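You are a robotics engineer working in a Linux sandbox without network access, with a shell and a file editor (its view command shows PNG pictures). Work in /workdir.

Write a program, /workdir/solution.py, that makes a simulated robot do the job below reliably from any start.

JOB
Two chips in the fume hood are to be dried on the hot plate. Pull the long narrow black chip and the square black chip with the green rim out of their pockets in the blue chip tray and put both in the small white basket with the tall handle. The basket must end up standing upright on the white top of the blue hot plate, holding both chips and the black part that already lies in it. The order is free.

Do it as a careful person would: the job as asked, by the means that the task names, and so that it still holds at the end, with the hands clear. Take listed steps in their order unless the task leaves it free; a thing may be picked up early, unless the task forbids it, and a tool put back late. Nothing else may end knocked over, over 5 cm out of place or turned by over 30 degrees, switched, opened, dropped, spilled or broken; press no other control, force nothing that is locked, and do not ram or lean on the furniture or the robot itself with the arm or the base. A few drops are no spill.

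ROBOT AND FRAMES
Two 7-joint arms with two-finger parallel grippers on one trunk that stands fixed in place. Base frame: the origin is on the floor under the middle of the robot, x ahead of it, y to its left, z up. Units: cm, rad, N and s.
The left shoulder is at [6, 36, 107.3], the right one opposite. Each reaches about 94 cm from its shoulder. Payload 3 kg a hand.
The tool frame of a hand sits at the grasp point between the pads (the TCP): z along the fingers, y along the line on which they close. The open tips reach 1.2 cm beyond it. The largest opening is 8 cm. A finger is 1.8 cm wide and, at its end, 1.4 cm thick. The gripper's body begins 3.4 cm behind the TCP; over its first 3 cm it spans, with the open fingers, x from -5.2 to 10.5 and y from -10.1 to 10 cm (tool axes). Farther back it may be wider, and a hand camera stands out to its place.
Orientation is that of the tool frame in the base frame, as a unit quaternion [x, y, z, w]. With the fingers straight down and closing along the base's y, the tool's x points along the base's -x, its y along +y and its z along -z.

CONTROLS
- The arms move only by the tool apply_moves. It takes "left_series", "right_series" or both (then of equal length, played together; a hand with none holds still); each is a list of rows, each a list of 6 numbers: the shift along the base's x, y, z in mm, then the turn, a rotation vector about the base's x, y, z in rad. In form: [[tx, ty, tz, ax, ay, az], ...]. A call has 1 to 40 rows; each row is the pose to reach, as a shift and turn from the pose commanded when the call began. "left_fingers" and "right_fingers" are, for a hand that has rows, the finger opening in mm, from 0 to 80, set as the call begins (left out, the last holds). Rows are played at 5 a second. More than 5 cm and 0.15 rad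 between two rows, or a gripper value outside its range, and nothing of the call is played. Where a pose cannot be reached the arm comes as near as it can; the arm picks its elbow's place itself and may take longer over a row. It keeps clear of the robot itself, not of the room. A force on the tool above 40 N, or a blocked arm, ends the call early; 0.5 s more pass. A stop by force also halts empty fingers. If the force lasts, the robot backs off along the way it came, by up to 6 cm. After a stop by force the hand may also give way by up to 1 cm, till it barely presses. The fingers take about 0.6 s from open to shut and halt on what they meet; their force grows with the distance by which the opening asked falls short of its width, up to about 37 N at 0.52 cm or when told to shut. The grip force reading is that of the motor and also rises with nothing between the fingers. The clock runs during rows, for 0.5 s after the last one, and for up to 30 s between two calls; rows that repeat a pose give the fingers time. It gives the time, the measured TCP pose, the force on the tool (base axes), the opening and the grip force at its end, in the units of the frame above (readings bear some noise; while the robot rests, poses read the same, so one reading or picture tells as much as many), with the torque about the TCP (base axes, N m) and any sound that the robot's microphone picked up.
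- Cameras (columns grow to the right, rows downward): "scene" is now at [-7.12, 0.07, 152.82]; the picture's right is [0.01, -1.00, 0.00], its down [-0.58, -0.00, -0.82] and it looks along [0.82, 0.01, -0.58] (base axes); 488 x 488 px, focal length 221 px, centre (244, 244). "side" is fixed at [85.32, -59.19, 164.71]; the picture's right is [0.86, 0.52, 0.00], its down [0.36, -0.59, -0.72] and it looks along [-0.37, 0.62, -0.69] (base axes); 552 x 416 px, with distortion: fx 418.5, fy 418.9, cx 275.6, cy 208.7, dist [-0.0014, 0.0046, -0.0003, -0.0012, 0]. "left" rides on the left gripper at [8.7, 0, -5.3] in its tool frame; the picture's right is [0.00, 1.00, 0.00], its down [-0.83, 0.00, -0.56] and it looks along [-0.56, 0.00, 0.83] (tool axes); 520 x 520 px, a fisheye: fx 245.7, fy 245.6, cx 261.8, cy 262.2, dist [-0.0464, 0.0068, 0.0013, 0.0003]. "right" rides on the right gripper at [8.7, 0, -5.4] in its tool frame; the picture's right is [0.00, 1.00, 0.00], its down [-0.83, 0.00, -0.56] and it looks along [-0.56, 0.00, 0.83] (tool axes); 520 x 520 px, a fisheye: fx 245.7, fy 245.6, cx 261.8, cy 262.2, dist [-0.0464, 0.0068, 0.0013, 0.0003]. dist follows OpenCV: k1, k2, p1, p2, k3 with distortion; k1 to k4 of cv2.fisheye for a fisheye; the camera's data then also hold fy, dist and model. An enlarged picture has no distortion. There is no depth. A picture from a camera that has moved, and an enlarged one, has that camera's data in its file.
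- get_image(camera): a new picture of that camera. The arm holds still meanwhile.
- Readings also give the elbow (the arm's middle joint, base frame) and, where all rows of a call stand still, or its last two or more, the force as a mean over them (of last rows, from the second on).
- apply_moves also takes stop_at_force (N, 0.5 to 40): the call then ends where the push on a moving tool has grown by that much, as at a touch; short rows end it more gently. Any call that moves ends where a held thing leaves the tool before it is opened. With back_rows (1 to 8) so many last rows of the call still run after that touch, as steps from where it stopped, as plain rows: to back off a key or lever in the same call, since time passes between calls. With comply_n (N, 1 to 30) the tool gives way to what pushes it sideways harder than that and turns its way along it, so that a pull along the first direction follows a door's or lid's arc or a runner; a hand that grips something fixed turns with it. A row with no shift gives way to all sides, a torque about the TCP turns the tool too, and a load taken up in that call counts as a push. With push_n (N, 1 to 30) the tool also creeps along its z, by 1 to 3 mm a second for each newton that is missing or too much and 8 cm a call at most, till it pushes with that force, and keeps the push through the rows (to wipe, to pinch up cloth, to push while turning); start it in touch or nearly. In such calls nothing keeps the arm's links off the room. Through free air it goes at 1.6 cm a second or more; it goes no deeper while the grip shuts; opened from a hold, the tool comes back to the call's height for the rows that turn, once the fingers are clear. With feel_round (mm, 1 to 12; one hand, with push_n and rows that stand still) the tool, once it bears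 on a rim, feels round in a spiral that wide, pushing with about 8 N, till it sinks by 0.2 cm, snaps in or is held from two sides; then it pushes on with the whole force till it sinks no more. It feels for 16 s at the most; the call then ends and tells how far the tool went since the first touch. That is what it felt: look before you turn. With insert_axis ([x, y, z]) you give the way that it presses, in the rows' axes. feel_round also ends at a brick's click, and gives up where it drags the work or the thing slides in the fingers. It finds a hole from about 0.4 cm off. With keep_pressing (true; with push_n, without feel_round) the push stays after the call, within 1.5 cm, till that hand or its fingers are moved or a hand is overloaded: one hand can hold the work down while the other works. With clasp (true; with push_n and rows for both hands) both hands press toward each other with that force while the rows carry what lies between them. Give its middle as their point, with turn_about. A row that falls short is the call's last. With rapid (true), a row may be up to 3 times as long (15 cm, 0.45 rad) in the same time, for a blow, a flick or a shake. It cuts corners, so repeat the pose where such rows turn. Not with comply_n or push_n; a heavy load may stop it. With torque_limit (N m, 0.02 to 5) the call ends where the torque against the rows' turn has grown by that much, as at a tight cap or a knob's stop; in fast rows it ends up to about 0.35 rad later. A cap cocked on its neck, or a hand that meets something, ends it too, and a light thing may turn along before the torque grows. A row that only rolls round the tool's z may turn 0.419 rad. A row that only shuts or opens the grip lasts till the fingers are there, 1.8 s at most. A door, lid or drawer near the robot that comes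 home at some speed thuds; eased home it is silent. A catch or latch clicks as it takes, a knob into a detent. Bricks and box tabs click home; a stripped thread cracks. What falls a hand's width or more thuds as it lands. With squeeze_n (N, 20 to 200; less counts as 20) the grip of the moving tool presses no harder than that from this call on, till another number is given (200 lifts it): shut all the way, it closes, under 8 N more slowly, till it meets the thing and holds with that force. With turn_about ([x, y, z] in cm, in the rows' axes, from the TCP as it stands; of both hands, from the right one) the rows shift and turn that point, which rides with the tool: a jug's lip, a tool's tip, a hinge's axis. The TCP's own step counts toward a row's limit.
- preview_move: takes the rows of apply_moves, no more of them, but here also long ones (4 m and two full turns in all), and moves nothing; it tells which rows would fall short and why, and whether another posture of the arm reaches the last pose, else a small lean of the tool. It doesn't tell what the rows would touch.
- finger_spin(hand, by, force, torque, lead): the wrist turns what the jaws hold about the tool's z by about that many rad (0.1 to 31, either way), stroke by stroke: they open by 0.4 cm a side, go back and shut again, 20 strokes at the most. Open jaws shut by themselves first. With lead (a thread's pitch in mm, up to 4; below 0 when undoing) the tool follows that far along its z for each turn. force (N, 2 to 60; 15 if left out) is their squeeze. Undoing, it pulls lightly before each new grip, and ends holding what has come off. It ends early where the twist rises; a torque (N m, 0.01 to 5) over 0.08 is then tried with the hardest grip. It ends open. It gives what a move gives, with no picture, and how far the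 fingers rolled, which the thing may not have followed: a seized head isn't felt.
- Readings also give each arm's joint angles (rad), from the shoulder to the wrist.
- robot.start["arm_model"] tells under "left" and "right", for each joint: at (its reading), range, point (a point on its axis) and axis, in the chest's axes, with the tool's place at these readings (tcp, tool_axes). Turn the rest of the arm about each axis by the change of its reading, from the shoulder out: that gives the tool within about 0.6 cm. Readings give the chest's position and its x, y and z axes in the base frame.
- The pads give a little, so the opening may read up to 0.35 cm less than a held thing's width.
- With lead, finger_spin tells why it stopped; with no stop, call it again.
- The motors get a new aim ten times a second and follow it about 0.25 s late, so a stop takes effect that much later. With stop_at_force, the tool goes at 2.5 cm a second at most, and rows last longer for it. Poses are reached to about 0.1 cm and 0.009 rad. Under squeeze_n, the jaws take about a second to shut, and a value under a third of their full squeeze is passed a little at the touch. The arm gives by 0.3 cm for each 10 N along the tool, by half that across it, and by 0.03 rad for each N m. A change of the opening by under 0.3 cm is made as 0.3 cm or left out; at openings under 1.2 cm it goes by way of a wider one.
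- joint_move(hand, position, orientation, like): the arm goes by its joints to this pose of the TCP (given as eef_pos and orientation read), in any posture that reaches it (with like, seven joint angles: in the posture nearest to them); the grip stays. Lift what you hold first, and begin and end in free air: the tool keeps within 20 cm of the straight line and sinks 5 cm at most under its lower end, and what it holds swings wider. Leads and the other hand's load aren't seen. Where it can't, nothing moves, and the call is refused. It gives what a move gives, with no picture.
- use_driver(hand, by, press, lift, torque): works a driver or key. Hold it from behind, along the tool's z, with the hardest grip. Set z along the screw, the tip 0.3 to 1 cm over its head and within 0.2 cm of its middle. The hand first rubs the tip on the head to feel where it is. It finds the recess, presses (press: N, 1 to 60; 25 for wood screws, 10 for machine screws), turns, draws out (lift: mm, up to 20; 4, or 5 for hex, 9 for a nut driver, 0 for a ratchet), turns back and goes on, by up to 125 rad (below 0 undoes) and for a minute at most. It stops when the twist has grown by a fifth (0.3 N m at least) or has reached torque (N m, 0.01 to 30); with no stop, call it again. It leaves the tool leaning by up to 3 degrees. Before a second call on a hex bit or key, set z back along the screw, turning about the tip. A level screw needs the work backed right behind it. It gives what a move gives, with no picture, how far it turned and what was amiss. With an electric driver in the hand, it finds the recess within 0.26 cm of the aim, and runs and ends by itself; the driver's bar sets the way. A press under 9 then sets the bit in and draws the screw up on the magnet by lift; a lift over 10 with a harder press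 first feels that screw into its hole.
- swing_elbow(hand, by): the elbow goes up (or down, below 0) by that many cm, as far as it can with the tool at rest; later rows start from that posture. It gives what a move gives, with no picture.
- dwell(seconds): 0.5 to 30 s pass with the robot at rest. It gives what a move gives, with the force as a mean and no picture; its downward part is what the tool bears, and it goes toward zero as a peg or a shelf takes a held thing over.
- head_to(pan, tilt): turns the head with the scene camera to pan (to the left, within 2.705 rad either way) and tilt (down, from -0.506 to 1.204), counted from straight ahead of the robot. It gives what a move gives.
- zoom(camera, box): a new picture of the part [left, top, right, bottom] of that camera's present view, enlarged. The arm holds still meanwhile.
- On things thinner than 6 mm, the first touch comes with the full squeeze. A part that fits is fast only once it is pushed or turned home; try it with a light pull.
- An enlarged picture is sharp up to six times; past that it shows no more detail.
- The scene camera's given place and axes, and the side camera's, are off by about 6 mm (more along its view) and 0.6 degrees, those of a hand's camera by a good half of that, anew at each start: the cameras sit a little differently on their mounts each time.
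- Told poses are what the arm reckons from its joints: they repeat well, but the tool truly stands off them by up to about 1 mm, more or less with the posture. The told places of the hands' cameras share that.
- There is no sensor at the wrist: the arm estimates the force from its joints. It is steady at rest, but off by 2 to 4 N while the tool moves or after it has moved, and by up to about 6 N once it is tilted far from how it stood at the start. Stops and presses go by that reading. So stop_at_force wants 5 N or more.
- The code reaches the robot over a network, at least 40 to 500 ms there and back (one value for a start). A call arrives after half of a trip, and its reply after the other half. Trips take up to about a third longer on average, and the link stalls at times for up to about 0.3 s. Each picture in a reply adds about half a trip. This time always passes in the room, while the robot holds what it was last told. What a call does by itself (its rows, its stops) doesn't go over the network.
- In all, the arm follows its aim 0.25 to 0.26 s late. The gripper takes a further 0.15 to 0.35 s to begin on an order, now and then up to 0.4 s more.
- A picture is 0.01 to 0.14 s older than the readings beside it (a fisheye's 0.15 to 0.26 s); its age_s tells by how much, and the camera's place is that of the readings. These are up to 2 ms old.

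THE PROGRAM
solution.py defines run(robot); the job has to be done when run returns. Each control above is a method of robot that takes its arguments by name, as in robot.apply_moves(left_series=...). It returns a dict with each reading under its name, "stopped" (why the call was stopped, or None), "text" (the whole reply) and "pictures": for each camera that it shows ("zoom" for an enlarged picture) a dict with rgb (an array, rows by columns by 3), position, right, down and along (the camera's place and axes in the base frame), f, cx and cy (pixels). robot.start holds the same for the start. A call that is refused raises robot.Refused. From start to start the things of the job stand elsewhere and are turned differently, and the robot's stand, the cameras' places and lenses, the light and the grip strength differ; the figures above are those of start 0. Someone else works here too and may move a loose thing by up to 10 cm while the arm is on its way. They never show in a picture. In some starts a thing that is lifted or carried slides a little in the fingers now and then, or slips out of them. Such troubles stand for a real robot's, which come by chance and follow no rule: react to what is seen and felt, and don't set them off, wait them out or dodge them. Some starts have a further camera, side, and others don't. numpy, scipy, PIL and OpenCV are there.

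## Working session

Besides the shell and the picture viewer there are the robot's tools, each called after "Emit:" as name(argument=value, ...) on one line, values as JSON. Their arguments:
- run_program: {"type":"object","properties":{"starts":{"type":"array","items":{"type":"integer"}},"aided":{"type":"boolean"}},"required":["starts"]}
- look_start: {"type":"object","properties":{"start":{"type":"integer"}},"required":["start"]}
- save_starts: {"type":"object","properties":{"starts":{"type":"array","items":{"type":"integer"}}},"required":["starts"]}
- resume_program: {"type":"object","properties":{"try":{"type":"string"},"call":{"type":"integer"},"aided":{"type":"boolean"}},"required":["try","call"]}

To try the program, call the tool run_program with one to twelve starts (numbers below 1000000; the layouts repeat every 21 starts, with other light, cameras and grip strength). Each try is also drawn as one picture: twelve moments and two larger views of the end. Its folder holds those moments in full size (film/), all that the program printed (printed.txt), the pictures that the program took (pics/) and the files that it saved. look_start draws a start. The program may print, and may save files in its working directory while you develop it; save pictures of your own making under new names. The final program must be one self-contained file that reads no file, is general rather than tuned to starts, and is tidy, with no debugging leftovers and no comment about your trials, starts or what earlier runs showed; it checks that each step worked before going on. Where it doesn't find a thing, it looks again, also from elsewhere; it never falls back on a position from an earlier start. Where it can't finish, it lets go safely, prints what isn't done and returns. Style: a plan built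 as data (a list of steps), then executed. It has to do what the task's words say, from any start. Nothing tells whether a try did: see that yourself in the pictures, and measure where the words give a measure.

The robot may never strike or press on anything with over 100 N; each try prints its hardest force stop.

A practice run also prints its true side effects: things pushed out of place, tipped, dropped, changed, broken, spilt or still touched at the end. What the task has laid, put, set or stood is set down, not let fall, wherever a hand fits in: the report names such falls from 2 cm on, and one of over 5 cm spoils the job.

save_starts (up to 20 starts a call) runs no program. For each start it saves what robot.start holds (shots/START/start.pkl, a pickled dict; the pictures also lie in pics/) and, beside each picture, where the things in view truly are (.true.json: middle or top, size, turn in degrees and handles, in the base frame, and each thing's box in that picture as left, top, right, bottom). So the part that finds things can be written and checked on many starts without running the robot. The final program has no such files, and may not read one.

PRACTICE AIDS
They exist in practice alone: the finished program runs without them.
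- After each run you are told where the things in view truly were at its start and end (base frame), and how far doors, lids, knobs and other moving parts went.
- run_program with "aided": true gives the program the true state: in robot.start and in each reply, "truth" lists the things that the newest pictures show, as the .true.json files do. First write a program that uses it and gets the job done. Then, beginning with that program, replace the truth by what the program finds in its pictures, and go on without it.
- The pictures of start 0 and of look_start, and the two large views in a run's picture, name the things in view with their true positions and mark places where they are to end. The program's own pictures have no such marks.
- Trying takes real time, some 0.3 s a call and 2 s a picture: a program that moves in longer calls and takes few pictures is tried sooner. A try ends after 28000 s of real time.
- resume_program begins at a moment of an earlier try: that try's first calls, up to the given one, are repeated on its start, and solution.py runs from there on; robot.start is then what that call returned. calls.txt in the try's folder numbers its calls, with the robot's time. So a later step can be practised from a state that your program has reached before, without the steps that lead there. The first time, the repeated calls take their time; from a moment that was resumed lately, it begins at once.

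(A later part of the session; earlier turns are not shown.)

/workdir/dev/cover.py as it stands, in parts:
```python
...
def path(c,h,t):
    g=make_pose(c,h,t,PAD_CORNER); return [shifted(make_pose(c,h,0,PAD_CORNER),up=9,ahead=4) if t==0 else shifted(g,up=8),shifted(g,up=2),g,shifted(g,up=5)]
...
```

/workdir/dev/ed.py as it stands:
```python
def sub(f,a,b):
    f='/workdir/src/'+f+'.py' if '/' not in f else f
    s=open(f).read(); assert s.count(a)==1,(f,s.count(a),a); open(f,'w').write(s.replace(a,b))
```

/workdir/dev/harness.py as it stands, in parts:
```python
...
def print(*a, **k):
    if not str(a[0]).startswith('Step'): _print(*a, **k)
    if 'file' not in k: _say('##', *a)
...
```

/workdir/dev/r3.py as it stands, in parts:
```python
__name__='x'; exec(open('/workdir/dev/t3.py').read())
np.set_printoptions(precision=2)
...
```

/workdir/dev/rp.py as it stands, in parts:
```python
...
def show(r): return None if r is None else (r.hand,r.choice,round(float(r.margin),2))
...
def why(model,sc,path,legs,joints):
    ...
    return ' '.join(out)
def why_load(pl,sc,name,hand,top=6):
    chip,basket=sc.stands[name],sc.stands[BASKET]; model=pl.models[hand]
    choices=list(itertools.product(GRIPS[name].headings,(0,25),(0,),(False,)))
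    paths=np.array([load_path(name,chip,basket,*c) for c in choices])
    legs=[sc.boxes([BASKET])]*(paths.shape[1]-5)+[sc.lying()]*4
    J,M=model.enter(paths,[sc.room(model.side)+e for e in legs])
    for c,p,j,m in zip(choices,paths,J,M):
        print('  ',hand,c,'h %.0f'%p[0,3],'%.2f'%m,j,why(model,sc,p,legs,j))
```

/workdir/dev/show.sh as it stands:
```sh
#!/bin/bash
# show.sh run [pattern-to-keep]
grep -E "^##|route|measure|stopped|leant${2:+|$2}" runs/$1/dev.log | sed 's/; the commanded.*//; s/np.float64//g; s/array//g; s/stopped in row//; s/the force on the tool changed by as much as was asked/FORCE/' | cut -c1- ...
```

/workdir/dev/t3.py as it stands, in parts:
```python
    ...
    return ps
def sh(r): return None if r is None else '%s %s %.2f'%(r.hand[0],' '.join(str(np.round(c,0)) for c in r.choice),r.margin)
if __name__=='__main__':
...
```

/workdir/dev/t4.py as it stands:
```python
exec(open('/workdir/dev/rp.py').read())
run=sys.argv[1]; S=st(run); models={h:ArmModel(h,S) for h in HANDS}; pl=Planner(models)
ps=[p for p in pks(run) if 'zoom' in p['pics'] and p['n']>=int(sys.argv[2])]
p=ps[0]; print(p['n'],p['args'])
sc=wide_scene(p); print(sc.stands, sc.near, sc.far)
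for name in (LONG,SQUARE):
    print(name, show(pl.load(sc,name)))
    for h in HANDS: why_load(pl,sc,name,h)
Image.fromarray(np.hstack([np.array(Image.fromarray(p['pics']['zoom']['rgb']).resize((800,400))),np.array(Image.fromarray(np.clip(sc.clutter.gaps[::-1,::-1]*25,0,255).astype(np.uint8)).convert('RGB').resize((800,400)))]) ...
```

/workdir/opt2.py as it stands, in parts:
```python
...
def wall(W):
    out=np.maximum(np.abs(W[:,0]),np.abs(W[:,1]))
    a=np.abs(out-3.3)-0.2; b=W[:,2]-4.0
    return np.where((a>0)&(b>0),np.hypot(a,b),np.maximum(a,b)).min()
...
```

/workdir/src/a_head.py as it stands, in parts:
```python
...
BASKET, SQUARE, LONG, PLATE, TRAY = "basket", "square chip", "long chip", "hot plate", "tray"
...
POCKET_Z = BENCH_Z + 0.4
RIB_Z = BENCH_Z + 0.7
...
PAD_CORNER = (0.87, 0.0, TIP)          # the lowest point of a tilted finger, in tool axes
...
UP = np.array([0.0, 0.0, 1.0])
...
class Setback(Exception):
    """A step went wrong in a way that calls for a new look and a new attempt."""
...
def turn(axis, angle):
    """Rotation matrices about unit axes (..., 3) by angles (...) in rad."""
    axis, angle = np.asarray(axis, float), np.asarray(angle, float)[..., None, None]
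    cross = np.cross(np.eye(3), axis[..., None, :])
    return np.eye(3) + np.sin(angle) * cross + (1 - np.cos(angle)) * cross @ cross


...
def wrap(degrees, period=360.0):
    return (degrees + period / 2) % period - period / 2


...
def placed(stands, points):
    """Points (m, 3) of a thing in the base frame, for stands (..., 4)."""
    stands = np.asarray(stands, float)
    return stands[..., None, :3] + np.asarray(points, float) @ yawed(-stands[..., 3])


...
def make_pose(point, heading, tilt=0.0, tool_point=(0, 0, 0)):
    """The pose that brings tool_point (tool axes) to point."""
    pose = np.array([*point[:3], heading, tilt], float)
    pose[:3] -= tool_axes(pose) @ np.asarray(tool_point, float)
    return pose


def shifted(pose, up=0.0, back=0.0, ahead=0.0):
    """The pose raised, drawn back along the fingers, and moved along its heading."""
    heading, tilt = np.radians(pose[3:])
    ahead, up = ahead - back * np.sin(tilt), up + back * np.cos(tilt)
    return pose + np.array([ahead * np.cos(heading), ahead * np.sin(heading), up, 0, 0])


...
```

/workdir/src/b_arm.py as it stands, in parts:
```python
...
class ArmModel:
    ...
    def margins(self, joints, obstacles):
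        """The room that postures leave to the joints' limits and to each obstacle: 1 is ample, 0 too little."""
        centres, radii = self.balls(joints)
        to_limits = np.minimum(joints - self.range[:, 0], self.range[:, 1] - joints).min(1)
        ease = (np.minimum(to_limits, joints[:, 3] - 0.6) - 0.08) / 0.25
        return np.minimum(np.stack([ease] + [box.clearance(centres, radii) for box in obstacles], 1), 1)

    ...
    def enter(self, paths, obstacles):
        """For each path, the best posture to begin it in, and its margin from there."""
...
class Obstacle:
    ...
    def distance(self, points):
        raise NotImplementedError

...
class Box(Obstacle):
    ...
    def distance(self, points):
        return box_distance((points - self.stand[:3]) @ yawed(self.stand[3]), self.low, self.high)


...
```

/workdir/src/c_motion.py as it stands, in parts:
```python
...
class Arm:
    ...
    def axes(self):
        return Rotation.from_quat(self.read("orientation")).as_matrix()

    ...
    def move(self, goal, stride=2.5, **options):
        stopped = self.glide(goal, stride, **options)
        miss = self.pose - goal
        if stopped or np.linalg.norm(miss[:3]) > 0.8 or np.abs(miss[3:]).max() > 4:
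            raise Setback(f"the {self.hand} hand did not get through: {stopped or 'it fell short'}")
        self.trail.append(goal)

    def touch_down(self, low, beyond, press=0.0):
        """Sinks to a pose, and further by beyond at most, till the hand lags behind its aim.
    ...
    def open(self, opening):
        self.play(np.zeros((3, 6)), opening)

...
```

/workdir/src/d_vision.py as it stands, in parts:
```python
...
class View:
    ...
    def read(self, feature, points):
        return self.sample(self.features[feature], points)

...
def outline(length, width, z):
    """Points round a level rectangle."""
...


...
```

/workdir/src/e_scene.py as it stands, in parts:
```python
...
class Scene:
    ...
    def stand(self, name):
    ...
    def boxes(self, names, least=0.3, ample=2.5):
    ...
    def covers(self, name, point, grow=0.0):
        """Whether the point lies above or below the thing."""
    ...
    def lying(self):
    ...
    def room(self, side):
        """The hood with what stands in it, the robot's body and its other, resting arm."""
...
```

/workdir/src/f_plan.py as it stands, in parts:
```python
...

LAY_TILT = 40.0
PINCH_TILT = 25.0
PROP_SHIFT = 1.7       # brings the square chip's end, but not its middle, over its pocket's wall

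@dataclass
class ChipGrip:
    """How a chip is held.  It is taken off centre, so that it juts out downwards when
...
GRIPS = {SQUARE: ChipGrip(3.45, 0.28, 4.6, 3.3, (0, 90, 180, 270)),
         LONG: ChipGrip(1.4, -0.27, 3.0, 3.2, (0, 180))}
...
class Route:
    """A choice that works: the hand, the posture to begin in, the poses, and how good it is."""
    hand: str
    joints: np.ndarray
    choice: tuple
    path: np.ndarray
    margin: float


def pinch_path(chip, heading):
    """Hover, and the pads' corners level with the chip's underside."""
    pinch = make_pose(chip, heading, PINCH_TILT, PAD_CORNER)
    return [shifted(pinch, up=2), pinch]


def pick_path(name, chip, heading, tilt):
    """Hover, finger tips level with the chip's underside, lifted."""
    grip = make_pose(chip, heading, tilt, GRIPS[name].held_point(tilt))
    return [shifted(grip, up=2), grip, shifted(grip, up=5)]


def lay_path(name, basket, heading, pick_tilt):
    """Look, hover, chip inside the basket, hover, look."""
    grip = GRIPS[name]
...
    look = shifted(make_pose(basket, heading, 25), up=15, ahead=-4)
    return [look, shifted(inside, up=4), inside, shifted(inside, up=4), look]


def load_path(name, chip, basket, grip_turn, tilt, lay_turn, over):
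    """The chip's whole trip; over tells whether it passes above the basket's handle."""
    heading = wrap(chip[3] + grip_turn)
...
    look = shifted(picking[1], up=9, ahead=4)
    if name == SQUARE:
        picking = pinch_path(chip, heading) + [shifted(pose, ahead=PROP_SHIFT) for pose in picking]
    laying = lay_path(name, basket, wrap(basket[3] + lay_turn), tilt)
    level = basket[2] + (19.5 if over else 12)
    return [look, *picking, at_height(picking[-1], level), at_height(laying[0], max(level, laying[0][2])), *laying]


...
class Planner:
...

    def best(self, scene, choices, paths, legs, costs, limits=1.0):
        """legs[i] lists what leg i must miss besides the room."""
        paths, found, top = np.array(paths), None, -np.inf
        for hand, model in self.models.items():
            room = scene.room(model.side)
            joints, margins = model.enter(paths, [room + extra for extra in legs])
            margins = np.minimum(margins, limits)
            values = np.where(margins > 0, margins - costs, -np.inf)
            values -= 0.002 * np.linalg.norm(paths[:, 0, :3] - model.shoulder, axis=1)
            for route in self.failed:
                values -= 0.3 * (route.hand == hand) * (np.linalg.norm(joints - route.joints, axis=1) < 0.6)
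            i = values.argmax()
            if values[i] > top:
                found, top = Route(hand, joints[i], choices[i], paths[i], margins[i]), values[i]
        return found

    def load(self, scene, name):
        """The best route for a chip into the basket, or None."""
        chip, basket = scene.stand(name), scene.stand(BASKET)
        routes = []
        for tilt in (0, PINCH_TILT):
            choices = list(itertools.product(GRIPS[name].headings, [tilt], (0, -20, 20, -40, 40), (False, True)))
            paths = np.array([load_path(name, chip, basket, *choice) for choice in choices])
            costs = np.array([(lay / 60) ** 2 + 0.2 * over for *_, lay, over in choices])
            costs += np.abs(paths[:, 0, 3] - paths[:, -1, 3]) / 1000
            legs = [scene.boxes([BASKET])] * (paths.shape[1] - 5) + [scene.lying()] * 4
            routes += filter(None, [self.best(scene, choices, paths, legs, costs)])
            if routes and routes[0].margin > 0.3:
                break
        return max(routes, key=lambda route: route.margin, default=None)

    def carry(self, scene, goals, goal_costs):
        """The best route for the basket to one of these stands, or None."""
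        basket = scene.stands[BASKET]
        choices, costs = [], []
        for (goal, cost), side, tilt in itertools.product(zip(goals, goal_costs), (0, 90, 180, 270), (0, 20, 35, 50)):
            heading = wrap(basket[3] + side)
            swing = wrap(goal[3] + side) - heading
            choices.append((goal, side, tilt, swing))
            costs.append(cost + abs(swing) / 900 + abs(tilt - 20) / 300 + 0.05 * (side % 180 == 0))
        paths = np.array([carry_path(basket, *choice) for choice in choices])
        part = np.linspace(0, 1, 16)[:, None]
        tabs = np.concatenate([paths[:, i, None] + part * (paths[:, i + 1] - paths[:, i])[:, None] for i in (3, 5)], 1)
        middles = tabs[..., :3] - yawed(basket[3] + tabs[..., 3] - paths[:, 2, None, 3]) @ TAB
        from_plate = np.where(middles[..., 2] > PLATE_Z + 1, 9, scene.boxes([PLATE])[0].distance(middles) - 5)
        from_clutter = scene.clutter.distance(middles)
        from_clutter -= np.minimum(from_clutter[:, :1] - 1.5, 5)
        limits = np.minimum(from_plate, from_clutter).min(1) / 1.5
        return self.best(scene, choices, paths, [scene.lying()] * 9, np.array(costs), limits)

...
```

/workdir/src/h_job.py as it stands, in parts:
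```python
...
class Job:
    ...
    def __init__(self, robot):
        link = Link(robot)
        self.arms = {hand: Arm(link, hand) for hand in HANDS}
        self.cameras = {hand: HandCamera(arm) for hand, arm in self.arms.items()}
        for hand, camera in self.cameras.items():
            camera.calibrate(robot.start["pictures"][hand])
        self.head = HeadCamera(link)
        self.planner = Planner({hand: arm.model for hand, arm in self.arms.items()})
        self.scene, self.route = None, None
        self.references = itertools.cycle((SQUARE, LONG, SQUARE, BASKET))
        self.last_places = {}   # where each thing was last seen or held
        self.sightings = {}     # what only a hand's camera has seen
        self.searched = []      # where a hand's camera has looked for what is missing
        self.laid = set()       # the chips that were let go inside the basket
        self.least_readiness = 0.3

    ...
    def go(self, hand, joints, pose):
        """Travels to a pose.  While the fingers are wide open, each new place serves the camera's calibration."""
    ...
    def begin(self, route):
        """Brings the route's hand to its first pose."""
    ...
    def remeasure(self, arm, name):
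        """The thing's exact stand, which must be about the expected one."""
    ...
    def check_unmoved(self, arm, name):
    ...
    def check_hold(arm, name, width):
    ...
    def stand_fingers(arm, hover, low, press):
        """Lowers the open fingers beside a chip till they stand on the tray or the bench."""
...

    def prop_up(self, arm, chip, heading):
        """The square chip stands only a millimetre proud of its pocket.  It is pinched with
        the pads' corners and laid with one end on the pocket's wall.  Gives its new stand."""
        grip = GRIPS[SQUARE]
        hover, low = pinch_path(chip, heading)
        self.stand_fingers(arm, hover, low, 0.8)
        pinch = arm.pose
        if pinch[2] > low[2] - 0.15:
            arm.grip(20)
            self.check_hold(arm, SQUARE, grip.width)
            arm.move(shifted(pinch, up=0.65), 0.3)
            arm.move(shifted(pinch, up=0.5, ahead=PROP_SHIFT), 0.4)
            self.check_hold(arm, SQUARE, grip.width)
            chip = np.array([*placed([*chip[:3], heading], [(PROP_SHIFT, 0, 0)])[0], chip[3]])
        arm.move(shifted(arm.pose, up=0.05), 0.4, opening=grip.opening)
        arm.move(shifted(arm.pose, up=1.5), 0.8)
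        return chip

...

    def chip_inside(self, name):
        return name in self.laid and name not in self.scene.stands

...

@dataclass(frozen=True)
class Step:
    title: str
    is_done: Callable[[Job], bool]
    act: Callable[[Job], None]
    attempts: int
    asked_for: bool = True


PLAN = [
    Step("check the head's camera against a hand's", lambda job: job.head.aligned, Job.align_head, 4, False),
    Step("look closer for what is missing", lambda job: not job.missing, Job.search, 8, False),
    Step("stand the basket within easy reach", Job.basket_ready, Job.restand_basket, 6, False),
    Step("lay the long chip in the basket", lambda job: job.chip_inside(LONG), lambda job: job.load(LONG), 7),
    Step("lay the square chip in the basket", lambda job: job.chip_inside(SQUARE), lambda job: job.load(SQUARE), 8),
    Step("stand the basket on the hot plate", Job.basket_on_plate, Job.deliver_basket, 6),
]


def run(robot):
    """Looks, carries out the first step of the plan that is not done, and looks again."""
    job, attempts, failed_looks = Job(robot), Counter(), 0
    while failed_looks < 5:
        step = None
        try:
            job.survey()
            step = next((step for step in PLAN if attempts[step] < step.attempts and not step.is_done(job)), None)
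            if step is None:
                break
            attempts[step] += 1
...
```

```bash
cd /workdir && python3 - <<'E'
exec(open('/workdir/dev/ed.py').read())
s=open('src/f_plan.py').read()
a=s.index('@dataclass\nclass ChipGrip'); b=s.index('@dataclass\nclass Route')
s=s[:a]+'''@dataclass(frozen=True)
class ChipGrip:
    """How a chip is held.  It is taken off centre, so that it juts out downwards when
    the hand is tilted further and reaches deeper into the basket than the fingers do."""
    name: str
    turn: float     # the hand's heading, counted from the chip's yaw
    tilt: float

    @property
    def width(self):
        length, breadth = CHIP_SIZES[self.name]
        return length if self.turn % 180 else breadth

    @property
    def held_point(self):
        """The middle of the chip's underside, in tool axes."""
        behind_corners = 0.28 if self.name == SQUARE else -0.27
        return PAD_CORNER + behind_corners * turn([0, 1, 0], np.radians(self.tilt))[:, 0]

    def awkwardness(self, scene):
        """A cost for holding the long chip by its ends, and for a finger that would land on something higher."""
        chip = scene.stands[self.name]
        tips = placed(chip + [0, 0, 0, self.turn], outline(2.4, self.width + 4.2, 0) + [0.8, 0, 0])
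        higher = set(scene.loose_chips) - {self.name} | (set() if scene.covers(TRAY, chip) else {TRAY})
        in_the_way = any(box.distance(tips).min() < 0 for box in scene.boxes(higher))
        return 0.5 * (self.width > 3.6) + 1.0 * in_the_way


'''+s[b:]
open('src/f_plan.py','w').write(s)
sub('f_plan','''LAY_TILT = 40.0
''','''CHIP_SIZES = {SQUARE: (3.45, 3.45), LONG: (3.7, 1.4)}
LAY_HEIGHT = 3.3       # of a chip above the basket's underside, when it is let go
LAY_TILT = 40.0
''')
sub('f_plan','''def pinch_path(chip, heading):''','''def pinch_path(chip, heading):''')
sub('f_plan','''def pick_path(name, chip, heading, tilt):
    """Hover, finger tips level with the chip's underside, lifted."""
    grip = make_pose(chip, heading, tilt, GRIPS[name].held_point(tilt))
    return [shifted(grip, up=2), grip, shifted(grip, up=5)]
''','''def pick_path(grip, chip, heading):
    """Hover, finger tips level with the chip's underside, lifted."""
    low = make_pose(chip, heading, grip.tilt, grip.held_point)
    return [shifted(low, up=2), low, shifted(low, up=5)]
''')
sub('f_plan','''def lay_path(name, basket, heading, pick_tilt):''','''def lay_path(grip, basket, heading):''')
sub('f_plan','''    grip = GRIPS[name]
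    inside = make_pose(basket[:3] + grip.lay_height * UP, heading, LAY_TILT, grip.held_point(pick_tilt))''','''    inside = make_pose(basket[:3] + LAY_HEIGHT * UP, heading, LAY_TILT, grip.held_point)''')
sub('f_plan','''def load_path(name, chip, basket, grip_turn, tilt, lay_turn, over):''','''def load_path(chip, basket, grip, lay_turn, over):''')
sub('f_plan','''    heading = wrap(chip[3] + grip_turn)
    picking = pick_path(name, chip, heading, tilt)''','''    heading = wrap(chip[3] + grip.turn)
    picking = pick_path(grip, chip, heading)''')
sub('f_plan','''    if name == SQUARE:
        picking''','''    if grip.name == SQUARE:
        picking''')
sub('f_plan','''lay_path(name, basket, wrap(basket[3] + lay_turn), tilt)''','''lay_path(grip, basket, wrap(basket[3] + lay_turn))''')
s=open('src/f_plan.py').read()
a=s.index('        routes = []\n'); b=s.index('    def carry(self, scene, goals')
s=s[:a]+'''        found = None
        for tilt in (0, PINCH_TILT):
            grips = {grip: grip.awkwardness(scene) for grip in (ChipGrip(name, 90 * i, tilt) for i in range(4))}
            choices = list(itertools.product(grips, (0, -20, 20, -40, 40), (False, True)))
            paths = np.array([load_path(chip, basket, *choice) for choice in choices])
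            costs = np.array([grips[grip] + (lay / 60) ** 2 + 0.2 * over for grip, lay, over in choices])
            costs += np.abs(paths[:, 0, 3] - paths[:, -1, 3]) / 1000 + tilt / 100
            legs = [scene.boxes([BASKET])] * (paths.shape[1] - 5) + [scene.lying()] * 4
            found = self.best(scene, choices, paths, legs, costs, rival=found)
            if found is not None and found.margin > 0.3 and found.worth > -0.3:
                break
        return found

'''+s[b:]
open('src/f_plan.py','w').write(s)
sub('f_plan','''    margin: float


def pinch''','''    margin: float
    worth: float    # the margin less the choice's costs


def pinch''')
sub('f_plan','''costs, limits=1.0):
        """legs[i] lists what leg i must miss besides the room."""
        paths, found, top = np.array(paths), None, -np.inf''','''costs, limits=1.0, rival=None):
        """legs[i] lists what leg i must miss besides the room."""
        paths, found = np.array(paths), rival''')
sub('f_plan','''            if values[i] > top:
                found, top = Route(hand, joints[i], choices[i], paths[i], margins[i]), values[i]''','''            if values[i] > (found.worth if found else -np.inf):
                found = Route(hand, joints[i], choices[i], paths[i], margins[i], values[i])''')

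s=open('src/h_job.py').read()
a=s.index('    def prop_up'); b=s.index('    def chip_inside')
s=s[:a]+'''    def prop_up(self, arm, grip, chip, heading):
        """The square chip stands only a millimetre proud of its pocket.  It is pinched with
        the pads' corners and laid with one end on the pocket's wall.  Gives its new stand."""
        hover, low = pinch_path(chip, heading)
        self.stand_fingers(arm, hover, low, 0.4)
        pinch = arm.pose
        arm.grip(20)
        self.check_hold(arm, SQUARE, grip.width)
        arm.move(shifted(pinch, up=0.65), 0.3)
        arm.move(shifted(pinch, up=0.5, ahead=PROP_SHIFT), 0.4)
        self.check_hold(arm, SQUARE, grip.width)
        arm.move(shifted(arm.pose, up=0.05), 0.4, opening=grip.width + 0.9)
        arm.move(shifted(arm.pose, up=1.5), 0.8)
        return np.array([*placed([*chip[:3], heading], [(PROP_SHIFT, 0, 0)])[0], chip[3]])

    def take_chip(self, arm, grip, heading):
        """Grips the chip with the finger tips just clear of the tray's ribs, and lifts it."""
        name = grip.name
        on_tray = self.scene.covers(TRAY, self.scene.stands[name])
        in_pocket = name == SQUARE and (on_tray or TRAY not in self.scene.stands)
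        arm.open(grip.width + (next(self.pinch_slacks) if in_pocket else 1.4))
        chip = self.remeasure(arm, name)
        heading += chip[3] - self.scene.stands[name][3]
        if in_pocket:
            chip = self.prop_up(arm, grip, chip, heading)
        hover, low, lifted = pick_path(grip, chip, heading)
        self.stand_fingers(arm, hover, low, -0.05)
        tips = POCKET_Z + arm.pose[2] - low[2]
        if name == LONG and on_tray and tips < RIB_Z - 0.12:
            arm.move(shifted(arm.pose, up=RIB_Z + 0.05 - tips))
        arm.grip(20)
        self.check_hold(arm, name, grip.width)
        arm.move(shifted(arm.pose, up=1.2), 0.3)
        arm.move(lifted, 1.2)
        self.check_hold(arm, name, grip.width)

    def lay_chip(self, arm, grip, heading):
        """Lowers the chip into the basket till it touches or the fingers fit no further, and lets go."""
        name, basket = grip.name, self.remeasure(arm, BASKET)
        _, hover, inside, _, clear = lay_path(grip, basket, heading + basket[3] - self.scene.stands[BASKET][3])
        arm.move(hover, 1.5)
        self.check_hold(arm, name, grip.width)
        self.laid.add(name)
        arm.touch_down(inside, 0.0, -0.05)
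        if arm.holding and arm.pose[2] > inside[2] + 1.6:
            self.laid.discard(name)
            raise Setback(f"the {name} does not go into the basket")
        arm.open(grip.width + 0.5)
        arm.move(hover, 0.8)
        arm.move(clear)

    def load(self, name):
        route = self.planner.load(self.scene, name)
        arm, grip = self.begin(route), route.choice[0]
        self.take_chip(arm, grip, route.path[0, 3])
        self.laid.discard(name)
        self.check_unmoved(arm, BASKET)
        for pose in route.path[-7:-4]:
            try:
                arm.move(pose, 2.0)
            finally:
                self.last_places[name] = arm.pose
        self.lay_chip(arm, grip, route.path[-1, 3])

'''+s[b:]
open('src/h_job.py','w').write(s)
sub('h_job','''        self.last_places = {} ''','''        # The narrow opening keeps a finger on the pocket's wall if the chip has come to lie against it.
        self.pinch_slacks = itertools.cycle((0.7, 0.35, 0.9, 0.4))
        self.last_places = {} ''')
s=open('dev/rp.py').read(); a=s.index('def why_load')
open('dev/rp.py','w').write(s[:a]+'''def why_load(pl,sc,name,hand,top=6):
    chip,basket=sc.stands[name],sc.stands[BASKET]; model=pl.models[hand]
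    choices=[(ChipGrip(name,90*i,t),0,False) for i in range(4) for t in (0,25)]
    paths=np.array([load_path(chip,basket,*c) for c in choices])
    legs=[sc.boxes([BASKET])]*(paths.shape[1]-5)+[sc.lying()]*4
    J,M=model.enter(paths,[sc.room(model.side)+e for e in legs])
    for c,p,j,m in zip(choices,paths,J,M):
        print('  ',hand,c[0].turn,c[0].tilt,c[0].awkwardness(sc),'h %.0f'%p[0,3],'%.2f'%m,j,why(model,sc,p,legs,j))
''')
sub('/workdir/dev/t3.py',"' '.join(str(np.round(c,0)) for c in r.choice)","' '.join('%d/%d'%(c.turn,c.tilt) if isinstance(c,ChipGrip) else str(np.round(c,0)) for c in r.choice)")
sub('/workdir/dev/show.sh',"s/array//g;","s/array//g; s/ChipGrip(name=[^,]*, turn=//; s/tilt=//;")
E
python3 dev/t4.py 020_start59 135 | cut -c1-130;  python3 dev/t4.py 020_start59 82 | grep -v "^  "| cut -c1-330; python3 build.py log
```

```text
139 {'camera': 'scene', 'box': [63, 211, 448, 320]}
{'hot plate': array([ 60.,  17.,  97., -90.]), 'tray': array([ 50.2, -11.3,  87.5, -91. ]), 'basket': array([ 69.4, -18.6,  87.5, 
long chip ('left', (ChipGrip(name='long chip', turn=0, tilt=25.0), -20, False), 1.0)
   left 0 0 0.0 h -8 -1.00 [ 0.81  1.2   0.05  0.4  -0.05  1.55  0.7 ] 0.2straight 1.0other@2 1.0straight 0.5straight 0.2straight 
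   left 0 25 0.0 h -8 0.20 [ 0.89  0.78 -0.02  1.24 -0.37  0.83  0.95] . . . . 0.2straight 0.2straight 0.5other@2 0.5other@2 0.5ot
   left 90 0 0.5 h 82 -0.29 [ 1.16  0.81 -0.53  1.19  0.4   1.24  2.07] -0.5j7 -0.5j7 -0.5j7 -0.6j7 -2.0straight -1.9straight -2.7
   left 90 25 0.5 h 82 -1.00 [ 0.95  1.19 -0.11  0.4  -0.22  1.85  2.29] -1.4j7 -1.3j7 -1.4j7 -1.3j7 -1.1straight 0.2straight 0.3o
   left 180 0 0.0 h 172 -6.91 [ 1.25  0.79 -0.53  1.22  0.39  1.23  3.73] -6.9j7 -6.8j7 -6.8j7 -6.9j7 -6.3j7 -1.9straight -2.7stra
   left 180 25 0.0 h 172 -1.00 [0.77 1.19 0.2  0.4  0.1  1.89 3.9 ] -7.5j7 -7.4j7 -7.5j7 -7.5j7 -7.3j7 -1.9straight -2.7straight -
   left 270 0 0.5 h -98 -1.00 [ 0.89  1.19  0.05  0.4  -0.05  1.55 -0.8 ] -2.8straight -2.9straight -2.8straight -2.5straight -3.5
   left 270 25 0.5 h -98 0.22 [ 0.5   0.85  0.52  1.22 -0.06  0.85 -0.87] . 0.4x1@24 . . 0.2straight 0.2straight 0.3other@2 0.3oth
   right 0 0 0.0 h -8 -0.35 [ 0.91  0.2  -0.72  2.11  0.17  0.88  0.23] -0.1sash@11 0.3sash@11 0.1sash@11 -0.0sash@10 -0.1sash@10 
   right 0 25 0.0 h -8 -0.15 [ 0.62  0.04 -0.42  2.41 -0.44  0.31  0.74] 0.5sash@11 0.5sash@11 0.5sash@11 1.0sash@10 -0.2sash@10 -
   right 90 0 0.5 h 82 -0.09 [ 1.06  0.12 -0.75  2.2   0.11  0.85 -1.19] 0.1sash@10 0.3sash@11 0.2sash@11 0.0sash@9 -0.2sash@10 -0
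   right 90 25 0.5 h 82 -0.00 [-1.2   0.26  1.45  2.34  0.26  0.63 -1.41] -0.0sash@11 0.6sash@11 0.1sash@11 0.2sash@10 -0.3sash@11
   right 180 0 0.0 h 172 -0.06 [ 1.1  -0.11 -0.82  2.41 -0.11  0.81 -2.64] 0.3sash@11 0.4sash@11 0.3sash@10 0.1sash@9 -0.5sash@10 
   right 180 25 0.0 h 172 -0.45 [-0.99  0.51  1.32  2.06 -0.28  1.37 -2.49] 0.1sash@11 -0.4x1@36 0.3x1@36 -0.2sash@11 -0.7sash@11 
   right 270 0 0.5 h -98 -0.00 [ 0.06 -0.    0.1   2.32  0.    0.82  1.87] -0.2sash@11 -0.1sash@11 -0.2sash@11 -0.0sash@10 -0.4sas
   right 270 25 0.5 h -98 -0.65 [ 1.21  0.15 -0.93  2.19 -0.32  1.06  2.16] -0.6j7 -0.5j7 -0.6j7 -0.7j7 -0.3j7 -0.1sash@10 -0.0sas
square chip ('left', (ChipGrip(name='square chip', turn=90, tilt=0), -20, False), 0.88)
   left 0 0 0.0 h -91 0.21 [ 0.62  0.62  0.42  1.47 -0.26  1.11 -0.5 ] 0.7sash@11 . . . . 0.5sash@11 0.2straight 0.2straight 0.5ot
   left 0 25 0.0 h -91 0.18 [ 0.37  0.49  0.59  1.85  0.04  0.55 -0.76] 0.6sash@11 . . . 0.8sash@11 0.2sash@11 0.2straight 0.2stra
   left 90 0 0.0 h -1 0.20 [ 0.77  0.55  0.09  1.51 -0.05  1.08  0.85] . . . . . 0.6sash@11 0.2straight 0.2straight 0.6straight 0.
   left 90 25 0.0 h -1 0.20 [ 0.95  0.42 -0.06  1.8  -0.49  0.69  1.23] . . . . . . 0.2straight 0.2straight 0.6straight 0.6other@2
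   left 180 0 0.0 h 89 -0.88 [ 1.42  0.4  -0.64  1.86  0.28  0.98  2.22] -1.5j7 -1.5j7 -1.4j7 -0.7j7 -0.9j7 -1.0j7 -0.4j7 0.2strai
   left 180 25 0.0 h 89 -1.38 [ 1.44  0.66 -0.67  1.48  0.09  1.45  2.34] -1.5j7 -1.5j7 -1.5j7 -1.5j7 -1.5j7 -1.4j7 -0.8j7 0.2stra
   left 270 0 0.0 h 179 -7.61 [ 1.52  0.42 -0.63  1.82  0.29  0.99  3.9 ] -7.2j7 -6.7j7 -7.2j7 -7.1j7 -7.3j7 -7.4j7 -6.7j7 0.2stra
   left 270 25 0.0 h 179 -7.00 [ 1.23  0.59 -0.48  1.49  0.56  1.48  3.75] -6.9j7 -6.7j7 -6.7j7 -6.7j7 -6.8j7 -7.0j7 -6.5j7 -1.9st
   right 0 0 0.0 h -91 -0.12 [-0.7  -0.37  1.04  2.52  0.42  0.86  1.61] -0.6j7 -0.5j7 -1.0miss -1.0miss -1.0j7 -1.3j7 -0.6j7 0.2s
   right 0 25 0.0 h -91 -0.96 [-0.48 -0.14  0.95  2.39 -0.32  1.06  2.24] -2.4j7 -2.6j7 -2.2j7 -2.4j7 -2.1j7 -1.4j7 -0.5j7 -0.3sas
   right 90 0 0.0 h -1 -0.08 [-1.16  0.31  1.58  2.31 -0.41  0.88  0.71] 0.6sash@10 . -1.0miss . 0.9sash@10 0.6sash@9 -0.0sash@10 
   right 90 25 0.0 h -1 -0.13 [ 0.74 -0.12 -0.36  2.58 -0.66  0.34  0.97] . . . 0.9sash@11 . . -0.1sash@10 -0.1sash@10 -0.1sash@11
   right 180 0 0.0 h 89 -0.00 [-1.21  0.31  1.77  2.38 -0.4   0.87 -0.72] 0.4sash@11 . 0.2sash@11 0.2sash@11 0.2sash@11 0.5sash@9 
   right 180 25 0.0 h 89 -0.00 [-0.22 -0.16  0.67  2.5   0.79  0.71 -1.69] . 1.0sash@11 . 0.9sash@11 . . -0.3sash@10 -0.3sash@10 -
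   right 270 0 0.0 h 179 -0.02 [ 0.81 -0.28 -0.32  2.62 -0.12  0.8  -2.53] 0.2sash@11 0.2sash@11 0.6sash@11 . . . -0.1sash@10 -0.1
   right 270 25 0.0 h 179 -0.01 [-0.17 -0.04  0.59  2.31  0.21  1.28 -2.82] -0.4sash@11 -0.3sash@11 -0.1sash@11 -0.2sash@11 -0.1sa
87 {'camera': 'scene', 'box': [63, 211, 448, 320]}
{'hot plate': array([ 60.,  17.,  97., -90.]), 'tray': array([ 50.1, -11. ,  87.5, -90. ]), 'basket': array([ 69.4, -18.6,  87.5,  23. ]), 'square chip': array([ 47.5, -16. ,  87.9, -90. ]), 'long chip': array([ 51.9, -20.7,  87.9,   3. ])} [ 38. -87.] [112.   49.5]
long chip ('left', (ChipGrip(name='long chip', turn=0, tilt=0), -20, False), 1.0)
square chip ('left', (ChipGrip(name='square chip', turn=90, tilt=0), -20, False), 0.83)
1434 lines
```

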